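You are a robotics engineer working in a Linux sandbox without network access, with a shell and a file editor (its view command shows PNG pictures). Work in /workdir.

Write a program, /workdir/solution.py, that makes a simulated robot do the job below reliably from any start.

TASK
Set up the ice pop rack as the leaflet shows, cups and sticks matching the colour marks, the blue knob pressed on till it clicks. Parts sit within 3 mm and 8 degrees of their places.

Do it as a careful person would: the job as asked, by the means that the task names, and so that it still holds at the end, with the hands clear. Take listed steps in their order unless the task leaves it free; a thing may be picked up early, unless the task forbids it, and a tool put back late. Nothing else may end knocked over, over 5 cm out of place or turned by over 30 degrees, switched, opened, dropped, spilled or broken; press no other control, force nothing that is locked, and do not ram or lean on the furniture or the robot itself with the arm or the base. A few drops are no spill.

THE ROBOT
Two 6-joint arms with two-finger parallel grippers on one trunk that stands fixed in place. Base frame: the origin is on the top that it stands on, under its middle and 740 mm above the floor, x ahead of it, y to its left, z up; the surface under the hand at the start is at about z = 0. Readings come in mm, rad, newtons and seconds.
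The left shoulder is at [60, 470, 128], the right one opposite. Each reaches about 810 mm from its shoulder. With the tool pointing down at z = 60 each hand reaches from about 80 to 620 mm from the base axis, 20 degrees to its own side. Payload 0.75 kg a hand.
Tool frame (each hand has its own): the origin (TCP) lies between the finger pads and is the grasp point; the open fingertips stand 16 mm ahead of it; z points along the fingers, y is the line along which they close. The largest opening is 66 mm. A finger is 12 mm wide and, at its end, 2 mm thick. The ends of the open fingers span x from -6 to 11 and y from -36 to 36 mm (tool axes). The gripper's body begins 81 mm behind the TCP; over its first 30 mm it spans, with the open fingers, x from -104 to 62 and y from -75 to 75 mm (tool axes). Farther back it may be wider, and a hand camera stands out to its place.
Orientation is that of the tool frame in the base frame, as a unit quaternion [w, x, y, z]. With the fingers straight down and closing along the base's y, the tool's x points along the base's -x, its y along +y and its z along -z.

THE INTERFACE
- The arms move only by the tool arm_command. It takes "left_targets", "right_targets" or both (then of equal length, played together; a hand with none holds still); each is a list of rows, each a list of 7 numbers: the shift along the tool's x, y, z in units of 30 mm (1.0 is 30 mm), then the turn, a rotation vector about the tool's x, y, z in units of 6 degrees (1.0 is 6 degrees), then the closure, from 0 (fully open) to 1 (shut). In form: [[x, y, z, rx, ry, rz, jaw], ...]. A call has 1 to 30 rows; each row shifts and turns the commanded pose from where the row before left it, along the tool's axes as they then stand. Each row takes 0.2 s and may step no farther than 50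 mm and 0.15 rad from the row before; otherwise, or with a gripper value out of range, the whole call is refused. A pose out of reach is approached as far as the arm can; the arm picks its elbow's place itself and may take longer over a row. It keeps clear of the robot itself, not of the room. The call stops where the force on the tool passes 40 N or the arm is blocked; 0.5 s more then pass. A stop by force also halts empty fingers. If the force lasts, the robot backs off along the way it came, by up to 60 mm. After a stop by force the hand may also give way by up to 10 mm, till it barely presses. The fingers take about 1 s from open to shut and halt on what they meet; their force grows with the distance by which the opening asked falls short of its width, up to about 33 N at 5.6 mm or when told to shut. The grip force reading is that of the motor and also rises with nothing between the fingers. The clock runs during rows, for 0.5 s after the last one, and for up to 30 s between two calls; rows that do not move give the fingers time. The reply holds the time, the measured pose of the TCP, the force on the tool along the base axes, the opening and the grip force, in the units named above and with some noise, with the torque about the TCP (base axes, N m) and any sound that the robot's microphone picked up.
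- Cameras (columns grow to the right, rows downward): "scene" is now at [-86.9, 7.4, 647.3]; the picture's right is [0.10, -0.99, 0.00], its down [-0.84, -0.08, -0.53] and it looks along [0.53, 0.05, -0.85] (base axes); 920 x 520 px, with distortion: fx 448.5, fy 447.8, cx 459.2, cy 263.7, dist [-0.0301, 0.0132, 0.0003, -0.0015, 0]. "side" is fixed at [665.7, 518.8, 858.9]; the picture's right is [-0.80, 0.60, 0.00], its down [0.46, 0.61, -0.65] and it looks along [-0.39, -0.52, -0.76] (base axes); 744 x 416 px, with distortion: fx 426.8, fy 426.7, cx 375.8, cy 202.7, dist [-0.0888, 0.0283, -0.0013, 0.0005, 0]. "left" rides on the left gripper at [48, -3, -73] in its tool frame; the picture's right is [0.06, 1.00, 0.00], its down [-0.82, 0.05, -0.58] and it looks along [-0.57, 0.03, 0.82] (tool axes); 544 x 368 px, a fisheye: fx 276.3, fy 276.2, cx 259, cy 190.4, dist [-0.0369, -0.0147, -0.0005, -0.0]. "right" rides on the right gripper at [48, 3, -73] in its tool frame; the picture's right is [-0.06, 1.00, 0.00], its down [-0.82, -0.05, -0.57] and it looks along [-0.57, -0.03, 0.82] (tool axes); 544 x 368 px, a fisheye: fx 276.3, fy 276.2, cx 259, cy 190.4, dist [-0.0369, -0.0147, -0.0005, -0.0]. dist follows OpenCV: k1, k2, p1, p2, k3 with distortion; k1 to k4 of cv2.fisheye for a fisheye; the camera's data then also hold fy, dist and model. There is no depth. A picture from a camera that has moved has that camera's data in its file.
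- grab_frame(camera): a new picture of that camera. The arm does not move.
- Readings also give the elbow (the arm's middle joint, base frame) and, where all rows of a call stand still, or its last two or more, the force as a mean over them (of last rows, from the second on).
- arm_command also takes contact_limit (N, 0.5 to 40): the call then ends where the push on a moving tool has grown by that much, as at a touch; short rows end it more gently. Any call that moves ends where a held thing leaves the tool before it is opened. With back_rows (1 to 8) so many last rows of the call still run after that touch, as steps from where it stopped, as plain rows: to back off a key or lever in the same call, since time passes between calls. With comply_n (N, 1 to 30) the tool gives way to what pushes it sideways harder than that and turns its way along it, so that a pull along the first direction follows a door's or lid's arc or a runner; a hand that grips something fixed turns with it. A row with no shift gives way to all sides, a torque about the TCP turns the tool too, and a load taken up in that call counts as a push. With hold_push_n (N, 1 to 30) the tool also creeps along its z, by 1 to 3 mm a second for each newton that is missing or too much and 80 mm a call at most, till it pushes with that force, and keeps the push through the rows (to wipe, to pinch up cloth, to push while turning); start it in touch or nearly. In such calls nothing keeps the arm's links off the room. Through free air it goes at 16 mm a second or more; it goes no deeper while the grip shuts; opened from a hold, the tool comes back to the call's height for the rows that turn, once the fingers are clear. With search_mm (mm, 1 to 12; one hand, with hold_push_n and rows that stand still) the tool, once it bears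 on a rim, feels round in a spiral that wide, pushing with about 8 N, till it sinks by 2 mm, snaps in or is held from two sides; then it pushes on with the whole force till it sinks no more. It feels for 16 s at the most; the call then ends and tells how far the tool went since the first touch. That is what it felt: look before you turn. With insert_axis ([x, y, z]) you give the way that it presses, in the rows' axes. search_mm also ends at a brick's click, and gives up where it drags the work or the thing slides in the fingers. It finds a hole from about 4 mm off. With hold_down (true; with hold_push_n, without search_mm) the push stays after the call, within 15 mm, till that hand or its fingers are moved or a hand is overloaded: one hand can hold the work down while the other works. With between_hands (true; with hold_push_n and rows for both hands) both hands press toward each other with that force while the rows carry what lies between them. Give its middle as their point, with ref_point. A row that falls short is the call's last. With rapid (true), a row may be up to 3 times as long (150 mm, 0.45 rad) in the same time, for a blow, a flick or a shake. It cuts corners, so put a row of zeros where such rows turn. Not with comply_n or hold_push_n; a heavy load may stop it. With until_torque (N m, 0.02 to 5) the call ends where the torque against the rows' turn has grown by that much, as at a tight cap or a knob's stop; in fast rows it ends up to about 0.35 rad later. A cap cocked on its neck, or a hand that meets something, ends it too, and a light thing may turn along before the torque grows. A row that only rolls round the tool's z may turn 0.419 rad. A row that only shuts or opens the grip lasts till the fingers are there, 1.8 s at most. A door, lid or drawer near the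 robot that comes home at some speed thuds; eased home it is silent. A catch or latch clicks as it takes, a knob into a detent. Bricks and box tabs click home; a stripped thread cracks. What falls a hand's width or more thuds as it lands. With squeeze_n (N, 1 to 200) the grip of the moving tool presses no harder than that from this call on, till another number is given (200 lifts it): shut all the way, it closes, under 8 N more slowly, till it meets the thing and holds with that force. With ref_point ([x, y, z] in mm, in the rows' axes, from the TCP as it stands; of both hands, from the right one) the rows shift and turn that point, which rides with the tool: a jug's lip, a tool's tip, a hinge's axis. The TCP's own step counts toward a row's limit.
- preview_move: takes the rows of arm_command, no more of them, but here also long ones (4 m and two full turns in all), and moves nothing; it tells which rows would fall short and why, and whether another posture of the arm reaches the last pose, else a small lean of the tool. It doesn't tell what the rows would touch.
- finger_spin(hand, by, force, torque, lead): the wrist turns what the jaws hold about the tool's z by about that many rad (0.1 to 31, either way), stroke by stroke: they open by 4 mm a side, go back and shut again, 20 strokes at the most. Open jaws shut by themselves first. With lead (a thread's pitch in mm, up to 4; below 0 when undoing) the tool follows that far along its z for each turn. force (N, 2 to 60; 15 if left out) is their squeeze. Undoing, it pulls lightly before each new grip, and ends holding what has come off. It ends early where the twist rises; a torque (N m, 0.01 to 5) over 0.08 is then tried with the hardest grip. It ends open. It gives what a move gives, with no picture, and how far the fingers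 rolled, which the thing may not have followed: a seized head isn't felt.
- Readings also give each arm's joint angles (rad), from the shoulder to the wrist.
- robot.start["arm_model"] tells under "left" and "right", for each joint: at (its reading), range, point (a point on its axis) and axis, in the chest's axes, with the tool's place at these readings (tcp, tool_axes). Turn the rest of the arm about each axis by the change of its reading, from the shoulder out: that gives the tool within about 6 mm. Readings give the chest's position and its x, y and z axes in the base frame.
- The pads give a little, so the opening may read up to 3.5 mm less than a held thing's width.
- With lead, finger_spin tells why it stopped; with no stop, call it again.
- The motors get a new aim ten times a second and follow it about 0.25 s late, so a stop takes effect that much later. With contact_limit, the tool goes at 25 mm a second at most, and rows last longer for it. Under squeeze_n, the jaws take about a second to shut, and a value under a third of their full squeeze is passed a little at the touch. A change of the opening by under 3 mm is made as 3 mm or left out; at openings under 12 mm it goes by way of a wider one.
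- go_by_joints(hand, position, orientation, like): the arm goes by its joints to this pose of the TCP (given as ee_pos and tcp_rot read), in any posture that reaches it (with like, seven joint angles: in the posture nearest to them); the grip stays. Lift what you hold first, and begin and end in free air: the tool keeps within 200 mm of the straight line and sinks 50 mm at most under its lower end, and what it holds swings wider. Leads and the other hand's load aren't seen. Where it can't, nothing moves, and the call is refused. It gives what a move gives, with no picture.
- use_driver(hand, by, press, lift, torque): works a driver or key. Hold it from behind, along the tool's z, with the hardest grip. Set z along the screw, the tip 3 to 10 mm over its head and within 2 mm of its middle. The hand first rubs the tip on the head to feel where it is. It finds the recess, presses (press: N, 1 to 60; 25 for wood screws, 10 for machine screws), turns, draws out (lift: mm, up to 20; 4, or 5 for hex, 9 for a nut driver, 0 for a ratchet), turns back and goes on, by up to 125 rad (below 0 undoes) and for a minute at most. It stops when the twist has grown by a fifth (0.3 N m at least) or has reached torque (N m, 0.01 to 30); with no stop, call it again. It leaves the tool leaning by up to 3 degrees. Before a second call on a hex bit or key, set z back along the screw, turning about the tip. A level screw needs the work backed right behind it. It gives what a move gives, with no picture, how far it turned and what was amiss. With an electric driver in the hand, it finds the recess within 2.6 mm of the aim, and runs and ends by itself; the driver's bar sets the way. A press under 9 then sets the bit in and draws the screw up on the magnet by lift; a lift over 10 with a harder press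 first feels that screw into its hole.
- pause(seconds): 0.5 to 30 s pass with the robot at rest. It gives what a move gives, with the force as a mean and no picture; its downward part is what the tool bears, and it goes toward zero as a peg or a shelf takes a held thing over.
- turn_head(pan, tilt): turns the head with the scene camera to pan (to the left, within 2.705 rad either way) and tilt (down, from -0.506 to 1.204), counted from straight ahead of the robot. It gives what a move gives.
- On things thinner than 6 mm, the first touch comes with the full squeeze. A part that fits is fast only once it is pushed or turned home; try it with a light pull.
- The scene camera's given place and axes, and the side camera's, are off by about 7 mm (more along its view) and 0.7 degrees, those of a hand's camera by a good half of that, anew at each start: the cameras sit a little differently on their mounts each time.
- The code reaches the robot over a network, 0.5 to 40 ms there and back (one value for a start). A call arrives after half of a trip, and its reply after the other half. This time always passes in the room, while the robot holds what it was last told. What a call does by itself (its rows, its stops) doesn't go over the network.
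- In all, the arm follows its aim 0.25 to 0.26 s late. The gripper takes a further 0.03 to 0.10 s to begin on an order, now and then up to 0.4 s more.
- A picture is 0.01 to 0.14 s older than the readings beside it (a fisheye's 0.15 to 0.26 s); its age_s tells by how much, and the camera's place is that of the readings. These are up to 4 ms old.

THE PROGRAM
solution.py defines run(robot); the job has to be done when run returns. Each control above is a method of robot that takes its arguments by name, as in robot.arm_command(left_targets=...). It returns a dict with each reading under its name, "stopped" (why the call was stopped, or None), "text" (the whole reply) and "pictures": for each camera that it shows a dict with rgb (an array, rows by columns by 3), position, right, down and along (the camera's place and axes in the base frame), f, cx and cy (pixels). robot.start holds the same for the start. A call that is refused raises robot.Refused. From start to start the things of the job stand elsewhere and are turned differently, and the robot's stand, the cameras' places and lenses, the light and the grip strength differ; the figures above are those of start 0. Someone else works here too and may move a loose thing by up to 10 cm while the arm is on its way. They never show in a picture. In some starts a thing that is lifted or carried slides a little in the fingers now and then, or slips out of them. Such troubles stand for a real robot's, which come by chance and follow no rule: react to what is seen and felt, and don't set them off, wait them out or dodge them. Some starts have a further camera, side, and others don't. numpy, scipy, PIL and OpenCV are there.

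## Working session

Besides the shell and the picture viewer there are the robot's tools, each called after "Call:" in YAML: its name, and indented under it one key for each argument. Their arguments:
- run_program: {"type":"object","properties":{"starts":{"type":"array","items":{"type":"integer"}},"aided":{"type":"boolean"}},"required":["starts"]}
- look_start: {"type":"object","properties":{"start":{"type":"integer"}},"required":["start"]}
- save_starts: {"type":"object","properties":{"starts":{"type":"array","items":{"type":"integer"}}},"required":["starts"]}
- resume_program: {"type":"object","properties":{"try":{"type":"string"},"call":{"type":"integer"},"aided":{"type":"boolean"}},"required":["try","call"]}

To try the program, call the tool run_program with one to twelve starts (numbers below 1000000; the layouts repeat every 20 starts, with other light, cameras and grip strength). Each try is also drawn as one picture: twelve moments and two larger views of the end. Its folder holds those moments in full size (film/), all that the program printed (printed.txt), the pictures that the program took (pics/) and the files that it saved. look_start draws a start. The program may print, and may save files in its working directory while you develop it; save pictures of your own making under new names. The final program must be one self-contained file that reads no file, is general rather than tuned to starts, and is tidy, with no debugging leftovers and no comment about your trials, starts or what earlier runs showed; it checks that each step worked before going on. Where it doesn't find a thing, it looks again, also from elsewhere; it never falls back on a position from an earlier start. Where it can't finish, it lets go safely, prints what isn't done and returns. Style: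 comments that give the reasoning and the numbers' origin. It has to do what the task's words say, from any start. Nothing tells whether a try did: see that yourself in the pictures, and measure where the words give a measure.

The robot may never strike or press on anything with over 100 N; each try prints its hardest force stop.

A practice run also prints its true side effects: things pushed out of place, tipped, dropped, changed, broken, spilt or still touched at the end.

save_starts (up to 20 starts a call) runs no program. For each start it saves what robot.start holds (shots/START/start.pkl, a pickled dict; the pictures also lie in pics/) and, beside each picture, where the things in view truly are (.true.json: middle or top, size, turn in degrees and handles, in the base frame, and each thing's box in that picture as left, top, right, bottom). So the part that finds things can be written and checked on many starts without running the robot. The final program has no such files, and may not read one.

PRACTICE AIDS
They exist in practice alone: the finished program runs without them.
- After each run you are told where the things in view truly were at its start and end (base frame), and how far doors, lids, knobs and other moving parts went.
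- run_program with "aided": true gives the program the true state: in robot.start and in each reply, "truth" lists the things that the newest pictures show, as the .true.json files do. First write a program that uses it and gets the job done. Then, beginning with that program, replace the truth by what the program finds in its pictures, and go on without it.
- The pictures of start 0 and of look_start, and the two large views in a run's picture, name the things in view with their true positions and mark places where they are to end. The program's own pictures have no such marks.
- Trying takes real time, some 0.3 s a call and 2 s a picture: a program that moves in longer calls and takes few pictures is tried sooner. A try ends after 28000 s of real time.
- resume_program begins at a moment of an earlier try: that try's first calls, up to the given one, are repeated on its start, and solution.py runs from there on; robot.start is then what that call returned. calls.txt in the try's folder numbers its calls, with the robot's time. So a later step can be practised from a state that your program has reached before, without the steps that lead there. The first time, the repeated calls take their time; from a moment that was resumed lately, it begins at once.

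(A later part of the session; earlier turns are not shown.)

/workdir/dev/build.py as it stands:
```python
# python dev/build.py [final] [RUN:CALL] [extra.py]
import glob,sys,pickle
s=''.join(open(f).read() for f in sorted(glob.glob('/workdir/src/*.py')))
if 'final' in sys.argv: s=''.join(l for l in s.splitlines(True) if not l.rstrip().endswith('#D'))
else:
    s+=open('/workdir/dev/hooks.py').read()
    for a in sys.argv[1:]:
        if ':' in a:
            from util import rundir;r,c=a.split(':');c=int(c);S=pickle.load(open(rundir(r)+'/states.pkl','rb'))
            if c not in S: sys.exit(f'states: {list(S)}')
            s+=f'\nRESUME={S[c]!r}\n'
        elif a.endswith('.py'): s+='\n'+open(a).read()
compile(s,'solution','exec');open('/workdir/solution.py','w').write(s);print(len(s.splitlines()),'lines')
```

```bash
cd /workdir; head -90 runs/043_start170/notes.txt | cut -c1-200; grep -n "snap\|pop" runs/043_start170/notes.txt | cut -c1-200
```

```text
[1 444s] holder [ 2.38  0.92  3.18 -0.09 -0.06 -0.31] 0.90 [0.11 0.2  0.43]
[1 444s] check the guide [1.3  1.26 2.04] 2.43 -1.23 0.33
[1 444s] FORCED NO
[2 444s] follow guide [ 1.98  0.56  2.28 -0.23 -0.14 -0.31] 0.92
[2 444s] checked False [[  1.    -0.    -0.   381.5 ]
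 [  0.     1.     0.   -47.19]
 [  0.    -0.     1.    96.28]
 [  0.     0.     0.     1.  ]]
[5 450s] survey lost []
[5 450s] after [[  1.    -0.    -0.   381.5 ]
 [  0.     1.     0.   -47.19]
 [  0.    -0.     1.    96.28]
 [  0.     0.     0.     1.  ]] [('the red cup', 108), ('the yellow cup', 70), ('the green cup', 32), ('the red cup', -108), ('the yellow cup', -32), ('the green cup', -70)]
[5 450s] ===== the guide [381.51 -47.21  92.28] 0 [('right', 56, 10, 0.2)]
[7 455s] holder [ 1.65  0.77  1.28 -0.28 -0.03 -0.24] 0.92 [0.11 0.22 0.48]
[7 455s] check the guide [ 0.18  0.73 -0.47] 0.46 0.76 0.38
[7 455s] FORCED NO
[8 455s] follow guide [ 1.64  0.66  1.35 -0.31 -0.02 -0.27] 0.93
[9 455s] follow guide [ 0.2  -0.59  0.46 -0.07 -0.08 -0.01] 0.91
[9 455s] hover [381.38 -47.71  91.8 ] tilt 0
[9 455s] seen off by [-1.85 -0.06  1.8   0.38  0.11 -0.28]
[11 457s] follow guide [-0.12 -0.01 -0.35 -0.04 -0.11 -0.01] 0.91
[11 457s] near [381.27 -47.72  91.45] tilt 0
[11 457s] seen off by [ 0.12  0.01 -0.35  0.04  0.11 -0.01]
[12 458s] feel 7.00 6.96 23.72 [ 0.39  1.1  -6.89] [2.8, 1.2, 6.2]
[13 460s] feel 14.00 14.77 23.72 [ -0.14   2.2  -14.61] [-2.6, -5.0, 2.0]
[14 461s] feel 21.00 20.08 23.72 [ -0.51   4.19 -19.65] [1.7, 0.8, 5.4]
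[15 462s] feel 24.63 24.62 23.72 [ -0.05   4.9  -24.14] [1.9, 1.5, 5.2]
[15 462s] at grasp [-0.6  -0.62  0.81  0.13 -0.09 -0.09]
[16 464s] width 55.60 [-0.33 -0.32  3.21  0.14 -0.1   0.01]
[20 469s] grip [-0.11 -0.05 -0.89 -0.01 -0.11  0.  ] 0.68 0.68
[20 469s] holder [ 1.58 -0.    1.71 -0.1   0.29 -0.17] 0.86 [0.6  0.61 0.89]
[21 470s] aside [0. 0.]
[23 472s] grip [ 0.04 -0.01 -0.02  0.17 -0.01 -0.04] 0.77 0.77
[23 472s] holder [1.54 0.18 1.64 0.   0.   0.  ] 0.00 [2.5 2.5 1.5]
[23 472s] error [ 0.15  0.55 -0.3   0.28  0.33 -0.1 ]
[24 473s] feel 9.00 7.50 18.24 [ 0.46 -0.24 -7.5 ] [1.0, 1.1, 4.8]
[25 474s] feel 13.00 13.54 18.24 [  0.58  -0.7  -13.54] [-5.9, -8.2, -0.4]
[26 475s] feel 17.00 15.94 18.24 [  0.71  -0.49 -15.94] [1.5, 1.5, 4.4]
[27 476s] feel 19.30 21.18 18.24 [ -0.48  -0.85 -21.18] [-7.3, -10.3, -1.2]
[27 476s] dipped [0.57 1.36 9.15] [-7.3, -10.3, -1.2]
[27 476s] down [0.57 1.36 9.15] [-7.3, -10.3, -1.2]
[28 478s] feel 4.00 3.96 7.71 [ 0.6   0.18 -3.95] [14.4, 17.8, -0.5]
[29 479s] feel 7.75 6.18 7.71 [ 1.01  0.96 -6.06] [12.5, 16.5, 0.0]
[30 480s] feel 9.28 8.76 7.71 [ 1.46  0.85 -8.65] [3.7, 4.6, 11.0]
[30 480s] down [-1.02  0.29  0.44] [3.7, 4.6, 11.0]
[33 483s] holder [ 2.49  0.12  2.2  -0.32 -0.06 -0.11] 0.92 [0.1  0.19 0.4 ]
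[33 483s] check the guide [ 0.95 -0.06  0.56] 0.96 -0.53 0.35
[35 487s] survey lost []
[35 487s] ===== the knob [115.14 -49.71  17.93] 0 [('right', 26, 10, 0.1)]
[37 493s] hover [119.1  -53.04  14.69] tilt 0
[37 493s] seen off by [-3.86  3.46 -3.24 -0.23  0.16 -0.  ]
[39 495s] near [120.08 -51.93  13.88] tilt 1
[39 495s] seen off by [-0.99 -0.99 -0.82 -0.42  0.04 -0.  ]
[41 497s] feel 7.00 7.29 19.56 [ 0.05  1.34 -7.17] [1.3, 0.1, 6.4]
[42 498s] feel 14.00 14.71 19.56 [ -0.55   2.85 -14.44] [0.8, 1.1, 6.2]
[43 500s] feel 18.85 19.61 19.56 [ -0.35   3.48 -19.32] [1.8, -0.2, 5.5]
[43 500s] at grasp [ 0.54  0.89  0.23  0.33  0.02 -0.1 ]
[44 501s] width 24.50 [ 0.7   0.68  0.44  0.25  0.1  -0.09]
[47 506s] grip [ 0.39 -0.11 -0.22 -0.18 -0.27  0.12] 0.68 0.77
[47 506s] holder [ 1.86 -0.33  1.68 -0.17 -0.1   0.21] 0.89 [0.36 0.24 0.3 ]
[47 506s] aside [0. 0.]
[50 508s] grip [ 0.11 -0.01 -0.12  0.01 -0.2   0.09] 0.69 0.73
[50 508s] holder [ 1.91 -0.48  1.65 -0.08 -0.17  0.17] 0.91 [0.35 0.22 0.33]
[50 508s] error [-0.42  0.19  0.97 -0.26 -0.24  1.73]
[51 510s] feel 9.00 8.18 12.98 [-0.25  0.64 -8.18] [0.0, -1.9, 4.6]
[52 511s] feel 13.00 14.01 12.98 [ -0.84   0.08 -14.01] [-7.4, -12.6, -1.4]
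[52 511s] dipped [0.26 0.8  7.03] [-7.4, -12.6, -1.4]
[52 511s] down [0.26 0.8  7.03] [-7.4, -12.6, -1.4]
[53 512s] feel 1.22 2.74 1.22 [-0.47  0.38 -3.31] [6.5, 7.6, 3.9]
[53 512s] down [0.66 0.81 3.72] [6.5, 7.6, 3.9]
[54 513s] press 8 [381.77 -46.78 127.81] [5.0, 5.2, 11.9] [-0.27, 0.33, -0.05] [ 2.23 -3.69 -6.06 -0.77  1.43 -1.99]
[55 514s] press 12 [381.77 -46.89 127.9 ] [-6.6, -10.6, 3.4] [0.44, -0.21, -0.01] [ 2.    8.72 -6.37  0.74  5.2   0.04]
[56 514s] press 16 [381.66 -46.98 127.79] [-6.7, -10.7, 8.4] [0.41, -0.22, 0.03] [ 1.69 17.72 -1.13  1.89  2.23 -0.19]
[57 515s] press 20 [381.66 -46.98 127.79] [-6.2, -9.1, 12.7] [0.41, -0.19, 0.08] [ 1.63 28.18  1.75  2.53  2.74 -2.87]
[58 516s] press 24 [381.76 -46.98 127.69] [-4.3, -7.1, 17.8] [0.3, -0.11, 0.02] [ 1.79 38.52  4.51  3.01  3.7  -2.71]
[59 516s] SOUND ['heard: snap']
[59 516s] press 28 [381.76 -46.97 127.6 ] [-3.6, -5.1, 20.8] [0.11, -0.06, 0.01] [ 2.2  47.78  9.29  2.32  2.06 -1.94]
[63 521s] holder [ 2.04  0.14  2.29 -0.08 -0.11  0.13] 0.94 [0.36 0.25 0.29]
[63 521s] share 0.77
[63 521s] check the knob [-1.19 -0.72  1.45] 0.58 -1.93 0.29
[65 525s] survey lost []
[65 525s] ===== the red stick [ 403.57 -338.9    47.99] 108 [('right', 24, 30, 1.6)]
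[67 530s] hover [ 402.06 -338.63   49.46] tilt 0
[67 530s] seen off by [ 0.57  0.5   1.52  0.11 -0.17  0.57]
[69 532s] near [ 401.9  -339.58   49.62] tilt 1
[69 532s] seen off by [-0.15  0.75  0.15  0.23  0.19  0.05]
[70 533s] feel 7.00 8.01 21.54 [ 1.51  3.39 -7.14] [-1.9, -1.4, 4.6]
[71 534s] feel 14.00 14.19 21.54 [  3.78   6.27 -12.17] [-0.2, -2.1, 6.3]
[72 535s] feel 21.00 21.53 21.54 [  5.48   9.37 -18.61] [0.4, -1.2, 5.4]
77:[59 516s] SOUND ['heard: snap']
```

View /workdir/runs/043_start170/film.png

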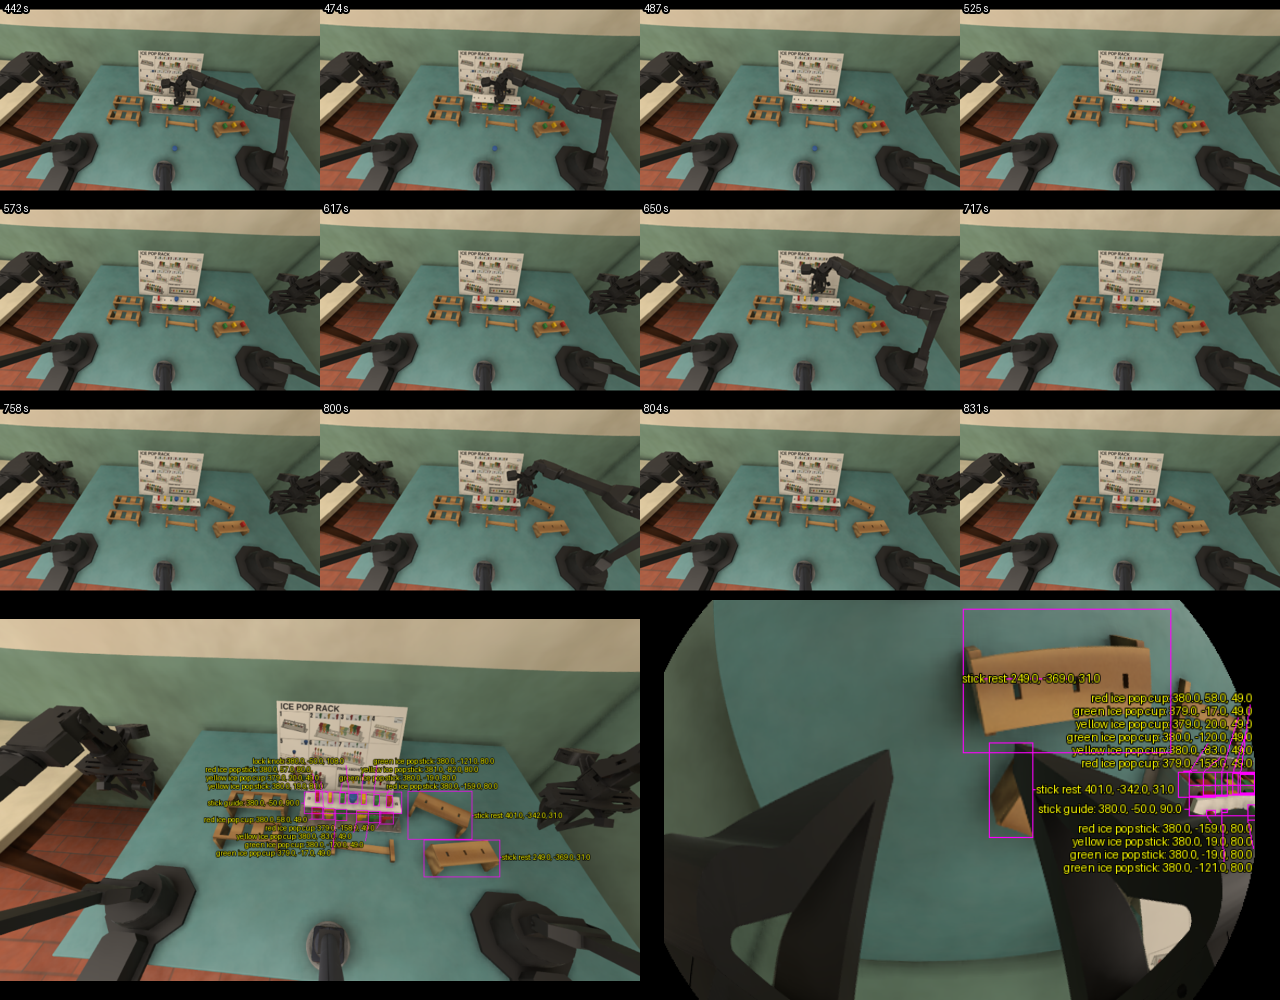

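```bash
cd /workdir; python dev/build.py final; awk 'length>120' solution.py; grep -n 'note(\|#D\|show(\|show_world\|self\.route\|self\.last\|dev_\|open(\|truth' solution.py; cp solution.py dev/final_c.py; python -m pyflakes solution.py 2>/dev/null | head
```

```text
2210 lines
```

Call:
run_program:
  starts: [200,201,202,203,204,205,206,207,208,209,210,211]

```text
start 200: the program ran to its end; ended at 789 s after 527 calls; force stops 0; side effects: none; picture: runs/044_start200/film.png
truly, at the start (base frame, mm): red ice pop cup middle [451.0, 313.0, 37.0], turned -137.0 degrees; red ice pop stick middle [272.0, -384.0, 48.0], turned -85.0 degrees; yellow ice pop cup middle [302.0, 429.0, 37.0], turned -114.0 degrees; yellow ice pop stick middle [386.0, -274.0, 48.0], turned -74.0 degrees; green ice pop cup middle [188.0, 78.0, 37.0], turned -176.0 degrees; green ice pop stick middle [264.0, -280.0, 48.0], turned -85.0 degrees; yellow ice pop cup middle [441.0, 155.0, 37.0], turned -13.0 degrees; yellow ice pop stick middle [268.0, -332.0, 48.0], turned -85.0 degrees; green ice pop cup middle [75.0, 130.0, 37.0], turned 174.0 degrees; green ice pop stick middle [415.0, -374.0, 48.0], turned -74.0 degrees; red ice pop cup middle [426.0, -13.0, 37.0], turned 140.0 degrees; red ice pop stick middle [401.0, -324.0, 48.0], turned -74.0 degrees; stick guide middle [174.0, -119.0, 18.0], turned -91.0 degrees; lock knob middle [406.0, -128.0, 13.0], turned -142.0 degrees; cup rest middle [335.0, 255.0, 33.0], turned -90.0 degrees; stick rest middle [268.0, -332.0, 31.0], turned -85.0 degrees
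truly, at the end (base frame, mm): red ice pop cup middle [330.0, 58.0, 49.0], turned 90.0 degrees; red ice pop stick middle [329.0, -159.0, 80.0], turned -90.0 degrees; yellow ice pop cup middle [330.0, 21.0, 49.0], turned 90.0 degrees; yellow ice pop stick middle [330.0, 20.0, 80.0], turned -90.0 degrees; green ice pop cup middle [330.0, -119.0, 49.0], turned -90.0 degrees; green ice pop stick middle [329.0, -19.0, 80.0], turned -90.0 degrees; yellow ice pop cup middle [330.0, -82.0, 49.0], turned -89.0 degrees; yellow ice pop stick middle [329.0, -83.0, 80.0], turned -91.0 degrees; green ice pop cup middle [330.0, -17.0, 49.0], turned 90.0 degrees; green ice pop stick middle [329.0, -122.0, 80.0], turned 89.0 degrees; red ice pop cup middle [329.0, -158.0, 49.0], turned 90.0 degrees; red ice pop stick middle [330.0, 58.0, 80.0], turned -90.0 degrees; stick guide middle [329.0, -51.0, 90.0], turned -90.0 degrees; lock knob middle [330.0, -50.0, 108.0], turned 104.0 degrees; stick rest middle [270.0, -332.0, 31.0], turned -85.0 degrees; stick rest middle [402.0, -324.0, 31.0], turned -73.0 degrees
The rack is set up.

start 201: the program ran to its end; ended at 801 s after 557 calls; force stops 0; side effects: none; picture: runs/044_start201/film.png
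truly, at the start (base frame, mm): red ice pop cup middle [209.0, 390.0, 37.0], turned 65.0 degrees; red ice pop stick middle [247.0, -370.0, 48.0], turned -123.0 degrees; yellow ice pop cup middle [124.0, 175.0, 37.0], turned 30.0 degrees; yellow ice pop stick middle [478.0, -230.0, 48.0], turned -102.0 degrees; green ice pop cup middle [305.0, 396.0, 37.0], turned -47.0 degrees; green ice pop stick middle [303.0, -283.0, 48.0], turned -123.0 degrees; yellow ice pop cup middle [169.0, 261.0, 37.0], turned 73.0 degrees; yellow ice pop stick middle [275.0, -326.0, 48.0], turned -123.0 degrees; green ice pop cup middle [129.0, 78.0, 37.0], turned -172.0 degrees; green ice pop stick middle [457.0, -331.0, 48.0], turned -102.0 degrees; red ice pop cup middle [486.0, 11.0, 37.0], turned -59.0 degrees; red ice pop stick middle [468.0, -280.0, 48.0], turned -102.0 degrees; stick guide middle [237.0, -54.0, 18.0], turned -98.0 degrees; lock knob middle [111.0, 2.0, 13.0], turned 6.0 degrees; cup rest middle [270.0, 255.0, 33.0], turned -90.0 degrees; cup rest middle [385.0, 255.0, 33.0], turned -90.0 degrees
truly, at the end (base frame, mm): red ice pop cup middle [380.0, 58.0, 49.0], turned 90.0 degrees; red ice pop stick middle [379.0, -160.0, 80.0], turned -90.0 degrees; yellow ice pop cup middle [381.0, -82.0, 49.0], turned 90.0 degrees; yellow ice pop stick middle [378.0, 19.0, 80.0], turned -90.0 degrees; green ice pop cup middle [379.0, -18.0, 49.0], turned -90.0 degrees; green ice pop stick middle [379.0, -19.0, 80.0], turned -90.0 degrees; yellow ice pop cup middle [380.0, 21.0, 49.0], turned 90.0 degrees; yellow ice pop stick middle [378.0, -84.0, 80.0], turned -90.0 degrees; green ice pop cup middle [379.0, -119.0, 49.0], turned -90.0 degrees; green ice pop stick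 middle [379.0, -121.0, 80.0], turned -90.0 degrees; red ice pop cup middle [379.0, -159.0, 49.0], turned -90.0 degrees; red ice pop stick middle [379.0, 57.0, 80.0], turned -90.0 degrees; stick guide middle [379.0, -51.0, 90.0], turned -90.0 degrees; lock knob middle [380.0, -50.0, 108.0], turned -40.0 degrees; stick rest middle [275.0, -326.0, 31.0], turned -123.0 degrees; cup rest middle [270.0, 255.0, 33.0], turned -90.0 degrees
The rack is set up.

start 202: the program ran to its end; ended at 737 s after 514 calls; force stops 0; side effects: none; picture: runs/044_start202/film.png
truly, at the start (base frame, mm): red ice pop cup middle [144.0, 19.0, 37.0], turned 144.0 degrees; red ice pop stick middle [297.0, -425.0, 48.0], turned -96.0 degrees; yellow ice pop cup middle [140.0, 308.0, 37.0], turned -103.0 degrees; yellow ice pop stick middle [480.0, -240.0, 48.0], turned -102.0 degrees; green ice pop cup middle [492.0, 144.0, 37.0], turned -107.0 degrees; green ice pop stick middle [307.0, -322.0, 48.0], turned -96.0 degrees; yellow ice pop cup middle [339.0, 420.0, 37.0], turned 98.0 degrees; yellow ice pop stick middle [302.0, -373.0, 48.0], turned -96.0 degrees; green ice pop cup middle [177.0, 134.0, 37.0], turned 150.0 degrees; green ice pop stick middle [459.0, -342.0, 48.0], turned -102.0 degrees; red ice pop cup middle [480.0, -13.0, 37.0], turned 171.0 degrees; red ice pop stick middle [470.0, -291.0, 48.0], turned -102.0 degrees; stick guide middle [268.0, -41.0, 18.0], turned -93.0 degrees; lock knob middle [429.0, -414.0, 13.0], turned 104.0 degrees; cup rest middle [385.0, 255.0, 33.0], turned -90.0 degrees; cup rest middle [270.0, 255.0, 33.0], turned -90.0 degrees
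truly, at the end (base frame, mm): red ice pop cup middle [381.0, 58.0, 49.0], turned 89.0 degrees; red ice pop stick middle [381.0, -159.0, 80.0], turned -89.0 degrees; yellow ice pop cup middle [380.0, -81.0, 49.0], turned 90.0 degrees; yellow ice pop stick middle [381.0, 19.0, 80.0], turned -89.0 degrees; green ice pop cup middle [380.0, -19.0, 49.0], turned -90.0 degrees; green ice pop stick middle [381.0, -20.0, 80.0], turned -90.0 degrees; yellow ice pop cup middle [381.0, 20.0, 49.0], turned 90.0 degrees; yellow ice pop stick middle [381.0, -83.0, 80.0], turned -89.0 degrees; green ice pop cup middle [380.0, -121.0, 49.0], turned 90.0 degrees; green ice pop stick middle [381.0, -121.0, 80.0], turned -89.0 degrees; red ice pop cup middle [380.0, -158.0, 49.0], turned -90.0 degrees; red ice pop stick middle [380.0, 57.0, 80.0], turned -90.0 degrees; stick guide middle [381.0, -51.0, 90.0], turned -90.0 degrees; lock knob middle [380.0, -50.0, 108.0], turned 102.0 degrees; stick rest middle [301.0, -373.0, 31.0], turned -95.0 degrees; cup rest middle [270.0, 255.0, 33.0], turned -90.0 degrees
The rack is set up.

start 203: the program ran to its end; ended at 879 s after 608 calls; force stops 0; side effects: none; picture: runs/044_start203/film.png
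truly, at the start (base frame, mm): red ice pop cup middle [195.0, 329.0, 37.0], turned 173.0 degrees; red ice pop stick middle [253.0, -317.0, 48.0], turned -111.0 degrees; yellow ice pop cup middle [153.0, 166.0, 37.0], turned -55.0 degrees; yellow ice pop stick middle [548.0, -204.0, 48.0], turned -105.0 degrees; green ice pop cup middle [485.0, 44.0, 37.0], turned -133.0 degrees; green ice pop stick middle [290.0, -220.0, 48.0], turned -111.0 degrees; yellow ice pop cup middle [454.0, 241.0, 13.0], turned 36.0 degrees; yellow ice pop stick middle [272.0, -269.0, 48.0], turned -111.0 degrees; green ice pop cup middle [475.0, 361.0, 37.0], turned 72.0 degrees; green ice pop stick middle [521.0, -304.0, 48.0], turned -105.0 degrees; red ice pop cup middle [52.0, 151.0, 37.0], turned -28.0 degrees; red ice pop stick middle [534.0, -254.0, 48.0], turned -105.0 degrees; stick guide middle [274.0, 15.0, 18.0], turned -89.0 degrees; lock knob middle [417.0, -162.0, 13.0], turned -159.0 degrees; stick rest middle [272.0, -269.0, 31.0], turned -111.0 degrees; wooden rest middle [274.0, 15.0, 7.0], turned -89.0 degrees
truly, at the end (base frame, mm): red ice pop cup middle [380.0, 158.0, 49.0], turned 90.0 degrees; red ice pop stick middle [381.0, -59.0, 80.0], turned -90.0 degrees; yellow ice pop cup middle [380.0, 18.0, 49.0], turned -90.0 degrees; yellow ice pop stick middle [381.0, 120.0, 80.0], turned -90.0 degrees; green ice pop cup middle [380.0, -20.0, 49.0], turned -91.0 degrees; green ice pop stick middle [380.0, 82.0, 80.0], turned -90.0 degrees; yellow ice pop cup middle [380.0, 120.0, 49.0], turned 90.0 degrees; yellow ice pop stick middle [380.0, 18.0, 80.0], turned -89.0 degrees; green ice pop cup middle [381.0, 83.0, 49.0], turned -90.0 degrees; green ice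 pop stick middle [381.0, -21.0, 80.0], turned -90.0 degrees; red ice pop cup middle [380.0, -58.0, 49.0], turned 91.0 degrees; red ice pop stick middle [381.0, 158.0, 80.0], turned -90.0 degrees; stick guide middle [381.0, 50.0, 90.0], turned -90.0 degrees; lock knob middle [380.0, 50.0, 108.0], turned -136.0 degrees; cup rest middle [270.0, 355.0, 33.0], turned -90.0 degrees; cup rest middle [385.0, 355.0, 33.0], turned -90.0 degrees
The rack is set up.

start 204: the program ran to its end; ended at 798 s after 544 calls; force stops 0; side effects: none; picture: runs/044_start204/film.png
truly, at the start (base frame, mm): red ice pop cup middle [438.0, 83.0, 37.0], turned -40.0 degrees; red ice pop stick middle [209.0, -369.0, 48.0], turned -76.0 degrees; yellow ice pop cup middle [225.0, 492.0, 37.0], turned -168.0 degrees; yellow ice pop stick middle [323.0, -219.0, 48.0], turned -91.0 degrees; green ice pop cup middle [101.0, 53.0, 37.0], turned -172.0 degrees; green ice pop stick middle [184.0, -268.0, 48.0], turned -76.0 degrees; yellow ice pop cup middle [410.0, 169.0, 37.0], turned -167.0 degrees; yellow ice pop stick middle [197.0, -319.0, 48.0], turned -76.0 degrees; green ice pop cup middle [59.0, 176.0, 37.0], turned 38.0 degrees; green ice pop stick middle [322.0, -323.0, 48.0], turned -91.0 degrees; red ice pop cup middle [264.0, 177.0, 37.0], turned -54.0 degrees; red ice pop stick middle [322.0, -271.0, 48.0], turned -91.0 degrees; stick guide middle [191.0, -13.0, 18.0], turned -90.0 degrees; lock knob middle [415.0, -46.0, 13.0], turned -124.0 degrees; stick rest middle [322.0, -271.0, 31.0], turned -91.0 degrees; stick rest middle [197.0, -319.0, 31.0], turned -76.0 degrees
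truly, at the end (base frame, mm): red ice pop cup middle [331.0, -109.0, 49.0], turned -90.0 degrees; red ice pop stick middle [330.0, -110.0, 80.0], turned -90.0 degrees; yellow ice pop cup middle [331.0, 70.0, 49.0], turned 89.0 degrees; yellow ice pop stick middle [332.0, 70.0, 80.0], turned -90.0 degrees; green ice pop cup middle [331.0, -71.0, 49.0], turned -90.0 degrees; green ice pop stick middle [330.0, 31.0, 80.0], turned -90.0 degrees; yellow ice pop cup middle [330.0, -33.0, 49.0], turned 90.0 degrees; yellow ice pop stick middle [330.0, -33.0, 80.0], turned -91.0 degrees; green ice pop cup middle [331.0, 31.0, 49.0], turned 90.0 degrees; green ice pop stick middle [330.0, -71.0, 80.0], turned -90.0 degrees; red ice pop cup middle [329.0, 109.0, 49.0], turned -90.0 degrees; red ice pop stick middle [331.0, 108.0, 80.0], turned -88.0 degrees; stick guide middle [331.0, -1.0, 90.0], turned -90.0 degrees; lock knob middle [330.0, 0.0, 108.0], turned 169.0 degrees; stick rest middle [195.0, -318.0, 31.0], turned -77.0 degrees; cup rest middle [220.0, 305.0, 33.0], turned -90.0 degrees
The rack is set up.

start 205: the program ran to its end; ended at 786 s after 525 calls; force stops 0; side effects: none; picture: runs/044_start205/film.png
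truly, at the start (base frame, mm): red ice pop cup middle [128.0, 89.0, 37.0], turned 120.0 degrees; red ice pop stick middle [289.0, -338.0, 48.0], turned -79.0 degrees; yellow ice pop cup middle [486.0, 125.0, 37.0], turned 2.0 degrees; yellow ice pop stick middle [416.0, -301.0, 48.0], turned -78.0 degrees; green ice pop cup middle [311.0, 434.0, 37.0], turned -157.0 degrees; green ice pop stick middle [269.0, -236.0, 48.0], turned -79.0 degrees; yellow ice pop cup middle [586.0, 212.0, 37.0], turned -157.0 degrees; yellow ice pop stick middle [279.0, -287.0, 48.0], turned -79.0 degrees; green ice pop cup middle [184.0, 251.0, 41.0], turned -107.0 degrees; green ice pop stick middle [438.0, -403.0, 48.0], turned -78.0 degrees; red ice pop cup middle [157.0, -101.0, 37.0], turned -166.0 degrees; red ice pop stick middle [427.0, -352.0, 48.0], turned -78.0 degrees; stick guide middle [242.0, -28.0, 18.0], turned -83.0 degrees; lock knob middle [465.0, -139.0, 13.0], turned 104.0 degrees; stick rest middle [279.0, -287.0, 31.0], turned -79.0 degrees; wooden rest middle [242.0, -28.0, 7.0], turned -83.0 degrees
truly, at the end (base frame, mm): red ice pop cup middle [380.0, 59.0, 49.0], turned 90.0 degrees; red ice pop stick middle [380.0, 57.0, 80.0], turned 90.0 degrees; yellow ice pop cup middle [381.0, -82.0, 49.0], turned -91.0 degrees; yellow ice pop stick middle [379.0, -83.0, 80.0], turned -90.0 degrees; green ice pop cup middle [381.0, -18.0, 49.0], turned 89.0 degrees; green ice pop stick middle [379.0, -20.0, 80.0], turned -90.0 degrees; yellow ice pop cup middle [379.0, 21.0, 49.0], turned 90.0 degrees; yellow ice pop stick middle [380.0, 19.0, 80.0], turned -90.0 degrees; green ice pop cup middle [381.0, -119.0, 49.0], turned -90.0 degrees; green ice pop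 stick middle [379.0, -122.0, 80.0], turned 90.0 degrees; red ice pop cup middle [381.0, -158.0, 49.0], turned -90.0 degrees; red ice pop stick middle [380.0, -160.0, 80.0], turned -91.0 degrees; stick guide middle [379.0, -51.0, 90.0], turned -90.0 degrees; lock knob middle [380.0, -50.0, 108.0], turned -35.0 degrees; stick rest middle [278.0, -287.0, 31.0], turned -79.0 degrees; stick rest middle [427.0, -352.0, 31.0], turned -78.0 degrees
The rack is set up.

start 206: the program ran to its end; ended at 749 s after 513 calls; force stops 0; side effects: none; picture: runs/044_start206/film.png
truly, at the start (base frame, mm): red ice pop cup middle [526.0, 404.0, 37.0], turned 178.0 degrees; red ice pop stick middle [232.0, -337.0, 48.0], turned -114.0 degrees; yellow ice pop cup middle [145.0, 314.0, 37.0], turned -122.0 degrees; yellow ice pop stick middle [465.0, -266.0, 48.0], turned -107.0 degrees; green ice pop cup middle [463.0, -133.0, 37.0], turned 7.0 degrees; green ice pop stick middle [275.0, -243.0, 48.0], turned -114.0 degrees; yellow ice pop cup middle [72.0, 136.0, 37.0], turned -35.0 degrees; yellow ice pop stick middle [253.0, -290.0, 48.0], turned -114.0 degrees; green ice pop cup middle [464.0, 3.0, 37.0], turned 144.0 degrees; green ice pop stick middle [434.0, -366.0, 48.0], turned -107.0 degrees; red ice pop cup middle [204.0, 394.0, 37.0], turned -113.0 degrees; red ice pop stick middle [449.0, -316.0, 48.0], turned -107.0 degrees; stick guide middle [243.0, -5.0, 18.0], turned -81.0 degrees; lock knob middle [565.0, -378.0, 13.0], turned 30.0 degrees; stick rest middle [253.0, -290.0, 31.0], turned -114.0 degrees; cup rest middle [385.0, 255.0, 33.0], turned -90.0 degrees
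truly, at the end (base frame, mm): red ice pop cup middle [380.0, 58.0, 49.0], turned 90.0 degrees; red ice pop stick middle [381.0, -158.0, 80.0], turned -90.0 degrees; yellow ice pop cup middle [380.0, 19.0, 49.0], turned -90.0 degrees; yellow ice pop stick middle [381.0, 21.0, 80.0], turned -90.0 degrees; green ice pop cup middle [380.0, -121.0, 49.0], turned 90.0 degrees; green ice pop stick middle [381.0, -18.0, 80.0], turned -90.0 degrees; yellow ice pop cup middle [380.0, -82.0, 49.0], turned -91.0 degrees; yellow ice pop stick middle [380.0, -82.0, 80.0], turned -90.0 degrees; green ice pop cup middle [380.0, -18.0, 49.0], turned 88.0 degrees; green ice pop stick middle [379.0, -120.0, 80.0], turned -90.0 degrees; red ice pop cup middle [380.0, -159.0, 49.0], turned -90.0 degrees; red ice pop stick middle [381.0, 58.0, 80.0], turned -90.0 degrees; stick guide middle [380.0, -49.0, 90.0], turned -90.0 degrees; lock knob middle [380.0, -50.0, 108.0], turned 75.0 degrees; stick rest middle [253.0, -290.0, 31.0], turned -114.0 degrees; cup rest middle [270.0, 255.0, 33.0], turned -90.0 degrees
The rack is set up.

start 207: the program ran to its end; ended at 702 s after 486 calls; force stops 0; side effects: none; picture: runs/044_start207/film.png
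truly, at the start (base frame, mm): red ice pop cup middle [268.0, 420.0, 37.0], turned 27.0 degrees; red ice pop stick middle [248.0, -483.0, 48.0], turned -103.0 degrees; yellow ice pop cup middle [129.0, 157.0, 37.0], turned -132.0 degrees; yellow ice pop stick middle [429.0, -284.0, 48.0], turned -102.0 degrees; green ice pop cup middle [447.0, -51.0, 37.0], turned 151.0 degrees; green ice pop stick middle [271.0, -382.0, 48.0], turned -103.0 degrees; yellow ice pop cup middle [486.0, 200.0, 37.0], turned 19.0 degrees; yellow ice pop stick middle [259.0, -433.0, 48.0], turned -103.0 degrees; green ice pop cup middle [341.0, 364.0, 37.0], turned 23.0 degrees; green ice pop stick middle [407.0, -386.0, 48.0], turned -102.0 degrees; red ice pop cup middle [430.0, -183.0, 37.0], turned 134.0 degrees; red ice pop stick middle [418.0, -335.0, 48.0], turned -102.0 degrees; stick guide middle [195.0, -58.0, 18.0], turned -77.0 degrees; lock knob middle [70.0, -216.0, 13.0], turned 18.0 degrees; cup rest middle [335.0, 205.0, 33.0], turned -90.0 degrees; cup rest middle [220.0, 205.0, 33.0], turned -90.0 degrees
truly, at the end (base frame, mm): red ice pop cup middle [331.0, 8.0, 49.0], turned -90.0 degrees; red ice pop stick middle [330.0, -210.0, 80.0], turned -90.0 degrees; yellow ice pop cup middle [331.0, -132.0, 49.0], turned -90.0 degrees; yellow ice pop stick middle [331.0, -31.0, 80.0], turned -91.0 degrees; green ice pop cup middle [330.0, -170.0, 49.0], turned -90.0 degrees; green ice pop stick middle [331.0, -69.0, 80.0], turned -90.0 degrees; yellow ice pop cup middle [330.0, -30.0, 49.0], turned -90.0 degrees; yellow ice pop stick middle [330.0, -133.0, 80.0], turned -90.0 degrees; green ice pop cup middle [330.0, -68.0, 49.0], turned -91.0 degrees; green ice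 pop stick middle [329.0, -171.0, 80.0], turned -90.0 degrees; red ice pop cup middle [331.0, -209.0, 49.0], turned -90.0 degrees; red ice pop stick middle [330.0, 8.0, 80.0], turned -89.0 degrees; stick guide middle [330.0, -101.0, 90.0], turned -90.0 degrees; lock knob middle [330.0, -100.0, 108.0], turned -28.0 degrees; stick rest middle [262.0, -433.0, 31.0], turned -103.0 degrees; stick rest middle [416.0, -335.0, 31.0], turned -102.0 degrees
The rack is set up.

start 208: the program ran to its end; ended at 728 s after 512 calls; force stops 0; side effects: none; picture: runs/044_start208/film.png
truly, at the start (base frame, mm): red ice pop cup middle [473.0, -94.0, 37.0], turned 21.0 degrees; red ice pop stick middle [252.0, -416.0, 48.0], turned -98.0 degrees; yellow ice pop cup middle [448.0, 422.0, 37.0], turned 152.0 degrees; yellow ice pop stick middle [409.0, -306.0, 48.0], turned -75.0 degrees; green ice pop cup middle [156.0, 131.0, 37.0], turned -44.0 degrees; green ice pop stick middle [266.0, -313.0, 48.0], turned -98.0 degrees; yellow ice pop cup middle [478.0, 212.0, 37.0], turned 1.0 degrees; yellow ice pop stick middle [259.0, -364.0, 48.0], turned -98.0 degrees; green ice pop cup middle [367.0, 435.0, 37.0], turned 44.0 degrees; green ice pop stick middle [437.0, -407.0, 48.0], turned -75.0 degrees; red ice pop cup middle [75.0, 241.0, 37.0], turned -98.0 degrees; red ice pop stick middle [423.0, -356.0, 48.0], turned -75.0 degrees; stick guide middle [250.0, -71.0, 18.0], turned -93.0 degrees; lock knob middle [118.0, -79.0, 13.0], turned -13.0 degrees; stick rest middle [259.0, -364.0, 31.0], turned -98.0 degrees; stick rest middle [423.0, -356.0, 31.0], turned -75.0 degrees
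truly, at the end (base frame, mm): red ice pop cup middle [380.0, -158.0, 49.0], turned 91.0 degrees; red ice pop stick middle [381.0, -157.0, 80.0], turned -90.0 degrees; yellow ice pop cup middle [379.0, 20.0, 49.0], turned 91.0 degrees; yellow ice pop stick middle [380.0, 20.0, 80.0], turned -90.0 degrees; green ice pop cup middle [380.0, -120.0, 49.0], turned -91.0 degrees; green ice pop stick middle [380.0, -18.0, 80.0], turned -92.0 degrees; yellow ice pop cup middle [381.0, -82.0, 49.0], turned -90.0 degrees; yellow ice pop stick middle [380.0, -82.0, 80.0], turned -89.0 degrees; green ice pop cup middle [380.0, -18.0, 49.0], turned -91.0 degrees; green ice pop stick middle [380.0, -119.0, 80.0], turned 91.0 degrees; red ice pop cup middle [381.0, 58.0, 49.0], turned -90.0 degrees; red ice pop stick middle [381.0, 58.0, 80.0], turned -89.0 degrees; stick guide middle [380.0, -50.0, 90.0], turned -90.0 degrees; lock knob middle [380.0, -50.0, 108.0], turned -40.0 degrees; stick rest middle [259.0, -364.0, 31.0], turned -98.0 degrees; stick rest middle [423.0, -356.0, 31.0], turned -75.0 degrees
The rack is set up.

start 209: the program ran to its end; ended at 738 s after 494 calls; force stops 0; side effects: none; picture: runs/044_start209/film.png
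truly, at the start (base frame, mm): red ice pop cup middle [83.0, 85.0, 37.0], turned 33.0 degrees; red ice pop stick middle [239.0, -385.0, 48.0], turned -89.0 degrees; yellow ice pop cup middle [155.0, 364.0, 37.0], turned 123.0 degrees; yellow ice pop stick middle [433.0, -297.0, 48.0], turned -91.0 degrees; green ice pop cup middle [152.0, -94.0, 37.0], turned 174.0 degrees; green ice pop stick middle [237.0, -281.0, 48.0], turned -89.0 degrees; yellow ice pop cup middle [478.0, 397.0, 37.0], turned 152.0 degrees; yellow ice pop stick middle [238.0, -333.0, 48.0], turned -89.0 degrees; green ice pop cup middle [191.0, 204.0, 37.0], turned -1.0 degrees; green ice pop stick middle [431.0, -401.0, 48.0], turned -91.0 degrees; red ice pop cup middle [458.0, -62.0, 37.0], turned 109.0 degrees; red ice pop stick middle [432.0, -349.0, 48.0], turned -91.0 degrees; stick guide middle [267.0, -6.0, 18.0], turned -90.0 degrees; lock knob middle [494.0, -465.0, 13.0], turned 60.0 degrees; cup rest middle [385.0, 255.0, 33.0], turned -90.0 degrees; cup rest middle [270.0, 255.0, 33.0], turned -90.0 degrees
truly, at the end (base frame, mm): red ice pop cup middle [380.0, 58.0, 49.0], turned -89.0 degrees; red ice pop stick middle [381.0, -160.0, 80.0], turned -90.0 degrees; yellow ice pop cup middle [381.0, -83.0, 49.0], turned 90.0 degrees; yellow ice pop stick middle [379.0, 19.0, 80.0], turned -89.0 degrees; green ice pop cup middle [380.0, -120.0, 49.0], turned -92.0 degrees; green ice pop stick middle [380.0, -18.0, 80.0], turned -90.0 degrees; yellow ice pop cup middle [381.0, 20.0, 49.0], turned 90.0 degrees; yellow ice pop stick middle [380.0, -83.0, 80.0], turned -89.0 degrees; green ice pop cup middle [381.0, -17.0, 49.0], turned -90.0 degrees; green ice pop stick middle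 [381.0, -121.0, 80.0], turned -91.0 degrees; red ice pop cup middle [379.0, -158.0, 49.0], turned 89.0 degrees; red ice pop stick middle [379.0, 58.0, 80.0], turned -89.0 degrees; stick guide middle [380.0, -51.0, 90.0], turned -90.0 degrees; lock knob middle [380.0, -50.0, 108.0], turned 127.0 degrees; stick rest middle [235.0, -333.0, 31.0], turned -88.0 degrees; stick rest middle [431.0, -349.0, 31.0], turned -91.0 degrees
The rack is set up.

start 210: the program ran to its end; ended at 806 s after 552 calls; force stops 0; side effects: none; picture: runs/044_start210/film.png
truly, at the start (base frame, mm): red ice pop cup middle [445.0, 105.0, 37.0], turned 2.0 degrees; red ice pop stick middle [257.0, -421.0, 48.0], turned -81.0 degrees; yellow ice pop cup middle [117.0, 100.0, 37.0], turned -116.0 degrees; yellow ice pop stick middle [426.0, -296.0, 48.0], turned -118.0 degrees; green ice pop cup middle [560.0, 307.0, 37.0], turned -30.0 degrees; green ice pop stick middle [240.0, -318.0, 48.0], turned -81.0 degrees; yellow ice pop cup middle [226.0, 433.0, 37.0], turned -138.0 degrees; yellow ice pop stick middle [249.0, -369.0, 48.0], turned -81.0 degrees; green ice pop cup middle [486.0, 330.0, 37.0], turned 47.0 degrees; green ice pop stick middle [378.0, -388.0, 48.0], turned -118.0 degrees; red ice pop cup middle [94.0, 211.0, 37.0], turned -132.0 degrees; red ice pop stick middle [402.0, -342.0, 48.0], turned -118.0 degrees; stick guide middle [272.0, -91.0, 18.0], turned -93.0 degrees; lock knob middle [117.0, -50.0, 13.0], turned 2.0 degrees; stick rest middle [402.0, -342.0, 31.0], turned -118.0 degrees; stick rest middle [249.0, -369.0, 31.0], turned -81.0 degrees
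truly, at the end (base frame, mm): red ice pop cup middle [380.0, -159.0, 49.0], turned -90.0 degrees; red ice pop stick middle [379.0, -159.0, 80.0], turned -90.0 degrees; yellow ice pop cup middle [379.0, -82.0, 49.0], turned -90.0 degrees; yellow ice pop stick middle [379.0, 20.0, 80.0], turned -90.0 degrees; green ice pop cup middle [381.0, -121.0, 49.0], turned -90.0 degrees; green ice pop stick middle [378.0, -17.0, 80.0], turned -90.0 degrees; yellow ice pop cup middle [379.0, 20.0, 49.0], turned 90.0 degrees; yellow ice pop stick middle [379.0, -83.0, 80.0], turned -89.0 degrees; green ice pop cup middle [380.0, -18.0, 49.0], turned -90.0 degrees; green ice pop stick middle [379.0, -121.0, 80.0], turned -89.0 degrees; red ice pop cup middle [379.0, 57.0, 49.0], turned -90.0 degrees; red ice pop stick middle [379.0, 58.0, 80.0], turned -90.0 degrees; stick guide middle [379.0, -50.0, 90.0], turned -90.0 degrees; lock knob middle [380.0, -50.0, 108.0], turned -18.0 degrees; stick rest middle [247.0, -369.0, 31.0], turned -81.0 degrees; stick rest middle [402.0, -342.0, 31.0], turned -117.0 degrees
The rack is set up.

start 211: the program ran to its end; ended at 762 s after 503 calls; force stops 0; side effects: none; picture: runs/044_start211/film.png
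truly, at the start (base frame, mm): red ice pop cup middle [361.0, 136.0, 38.0], turned -92.0 degrees; red ice pop stick middle [277.0, -380.0, 48.0], turned -103.0 degrees; yellow ice pop cup middle [346.0, 454.0, 37.0], turned -71.0 degrees; yellow ice pop stick middle [413.0, -334.0, 48.0], turned -75.0 degrees; green ice pop cup middle [485.0, -15.0, 37.0], turned -123.0 degrees; green ice pop stick middle [301.0, -279.0, 48.0], turned -103.0 degrees; yellow ice pop cup middle [160.0, 338.0, 37.0], turned -178.0 degrees; yellow ice pop stick middle [289.0, -330.0, 48.0], turned -103.0 degrees; green ice pop cup middle [121.0, 116.0, 37.0], turned 56.0 degrees; green ice pop stick middle [440.0, -435.0, 48.0], turned -75.0 degrees; red ice pop cup middle [471.0, 139.0, 37.0], turned 165.0 degrees; red ice pop stick middle [426.0, -385.0, 48.0], turned -75.0 degrees; stick guide middle [263.0, -65.0, 18.0], turned -95.0 degrees; lock knob middle [488.0, -110.0, 13.0], turned -147.0 degrees; stick rest middle [289.0, -330.0, 31.0], turned -103.0 degrees; cup rest middle [385.0, 255.0, 33.0], turned -90.0 degrees
truly, at the end (base frame, mm): red ice pop cup middle [380.0, -158.0, 49.0], turned 91.0 degrees; red ice pop stick middle [380.0, 57.0, 80.0], turned -89.0 degrees; yellow ice pop cup middle [381.0, 20.0, 49.0], turned -90.0 degrees; yellow ice pop stick middle [379.0, -83.0, 80.0], turned -91.0 degrees; green ice pop cup middle [381.0, -121.0, 49.0], turned -90.0 degrees; green ice pop stick middle [380.0, -19.0, 80.0], turned -90.0 degrees; yellow ice pop cup middle [380.0, -82.0, 49.0], turned -89.0 degrees; yellow ice pop stick middle [381.0, 19.0, 80.0], turned -90.0 degrees; green ice pop cup middle [379.0, -19.0, 49.0], turned 90.0 degrees; green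 ice pop stick middle [380.0, -122.0, 80.0], turned 90.0 degrees; red ice pop cup middle [380.0, 58.0, 49.0], turned 90.0 degrees; red ice pop stick middle [380.0, -160.0, 80.0], turned 90.0 degrees; stick guide middle [380.0, -51.0, 90.0], turned -90.0 degrees; lock knob middle [380.0, -50.0, 108.0], turned 144.0 degrees; stick rest middle [287.0, -330.0, 31.0], turned -104.0 degrees; stick rest middle [426.0, -385.0, 31.0], turned -75.0 degrees
The rack is set up.
```

View /workdir/runs/044_start201/film.png

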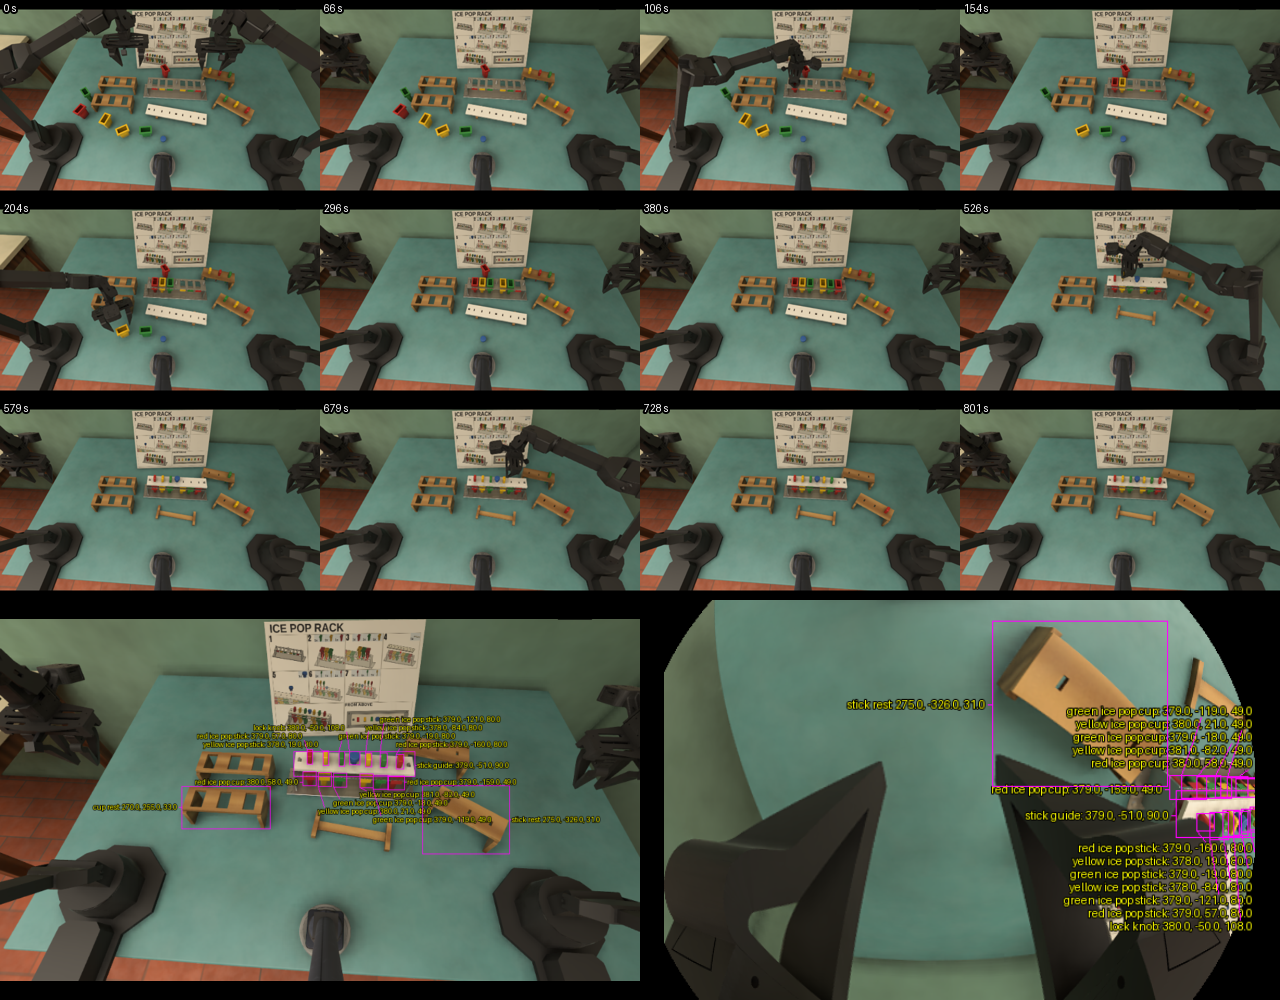

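```bash
cd /workdir; cat dev/t_trouble.py; dev/py t_trouble.py 44 2>&1 | tail -30
```

```text
# python t_trouble.py RUN... : the stages that did not go as planned
import sys,glob,re
for r in sys.argv[1:]:
  r,*s=r.split('/')
  for f in sorted(glob.glob(f'/workdir/runs/{int(r):03d}_start{s[0] if s else "*"}/notes.txt')):
    txt=open(f).read();st=re.split(r'(?m)^(?=.*=====)',txt);out=[];n=0;held=0
    for k,b in enumerate(st):
        L=[re.sub(r' +',' ',l) for l in b.strip().split('\n')]
        bad=[l for l in L if re.search(r"CHECK FAILED|SLIPPED|no way|hunt|stop |REFUSED|lost \['|FAILED|SQUARED",l)]
        h=sum('held back' in l for l in L);held+=h
        if k and 'drag' not in L[0] and 'review' not in L[0] and 'now lost' not in L[0]:
            n+=1
            if not any(' grip ' in l or 'SLIPPED' in l for l in L): bad+=['  NOT TAKEN: '+' | '.join(l.split('] ',1)[1] for l in L[1:] if re.search('seen off|at grasp|width|check',l))[-200:]]
        if 'drag' in L[0]:
            d=[l for l in L if 'dragged' in l]
            if not d or abs(float(d[0].split('[')[2].split()[2]))>4: bad+=d or ['  not dragged']
        if h>2: bad.append(f'  held back {h} times')
        if bad: out+=[L[0][:150].replace('===== ','')]+['     '+l[:230] for l in bad]
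    last=txt.strip().split('\n')[-1]
    print('#',f.split('/')[3],n,'stages',held,'held back',last.split(']')[0]+']');[print('  ',o) for o in out]
```

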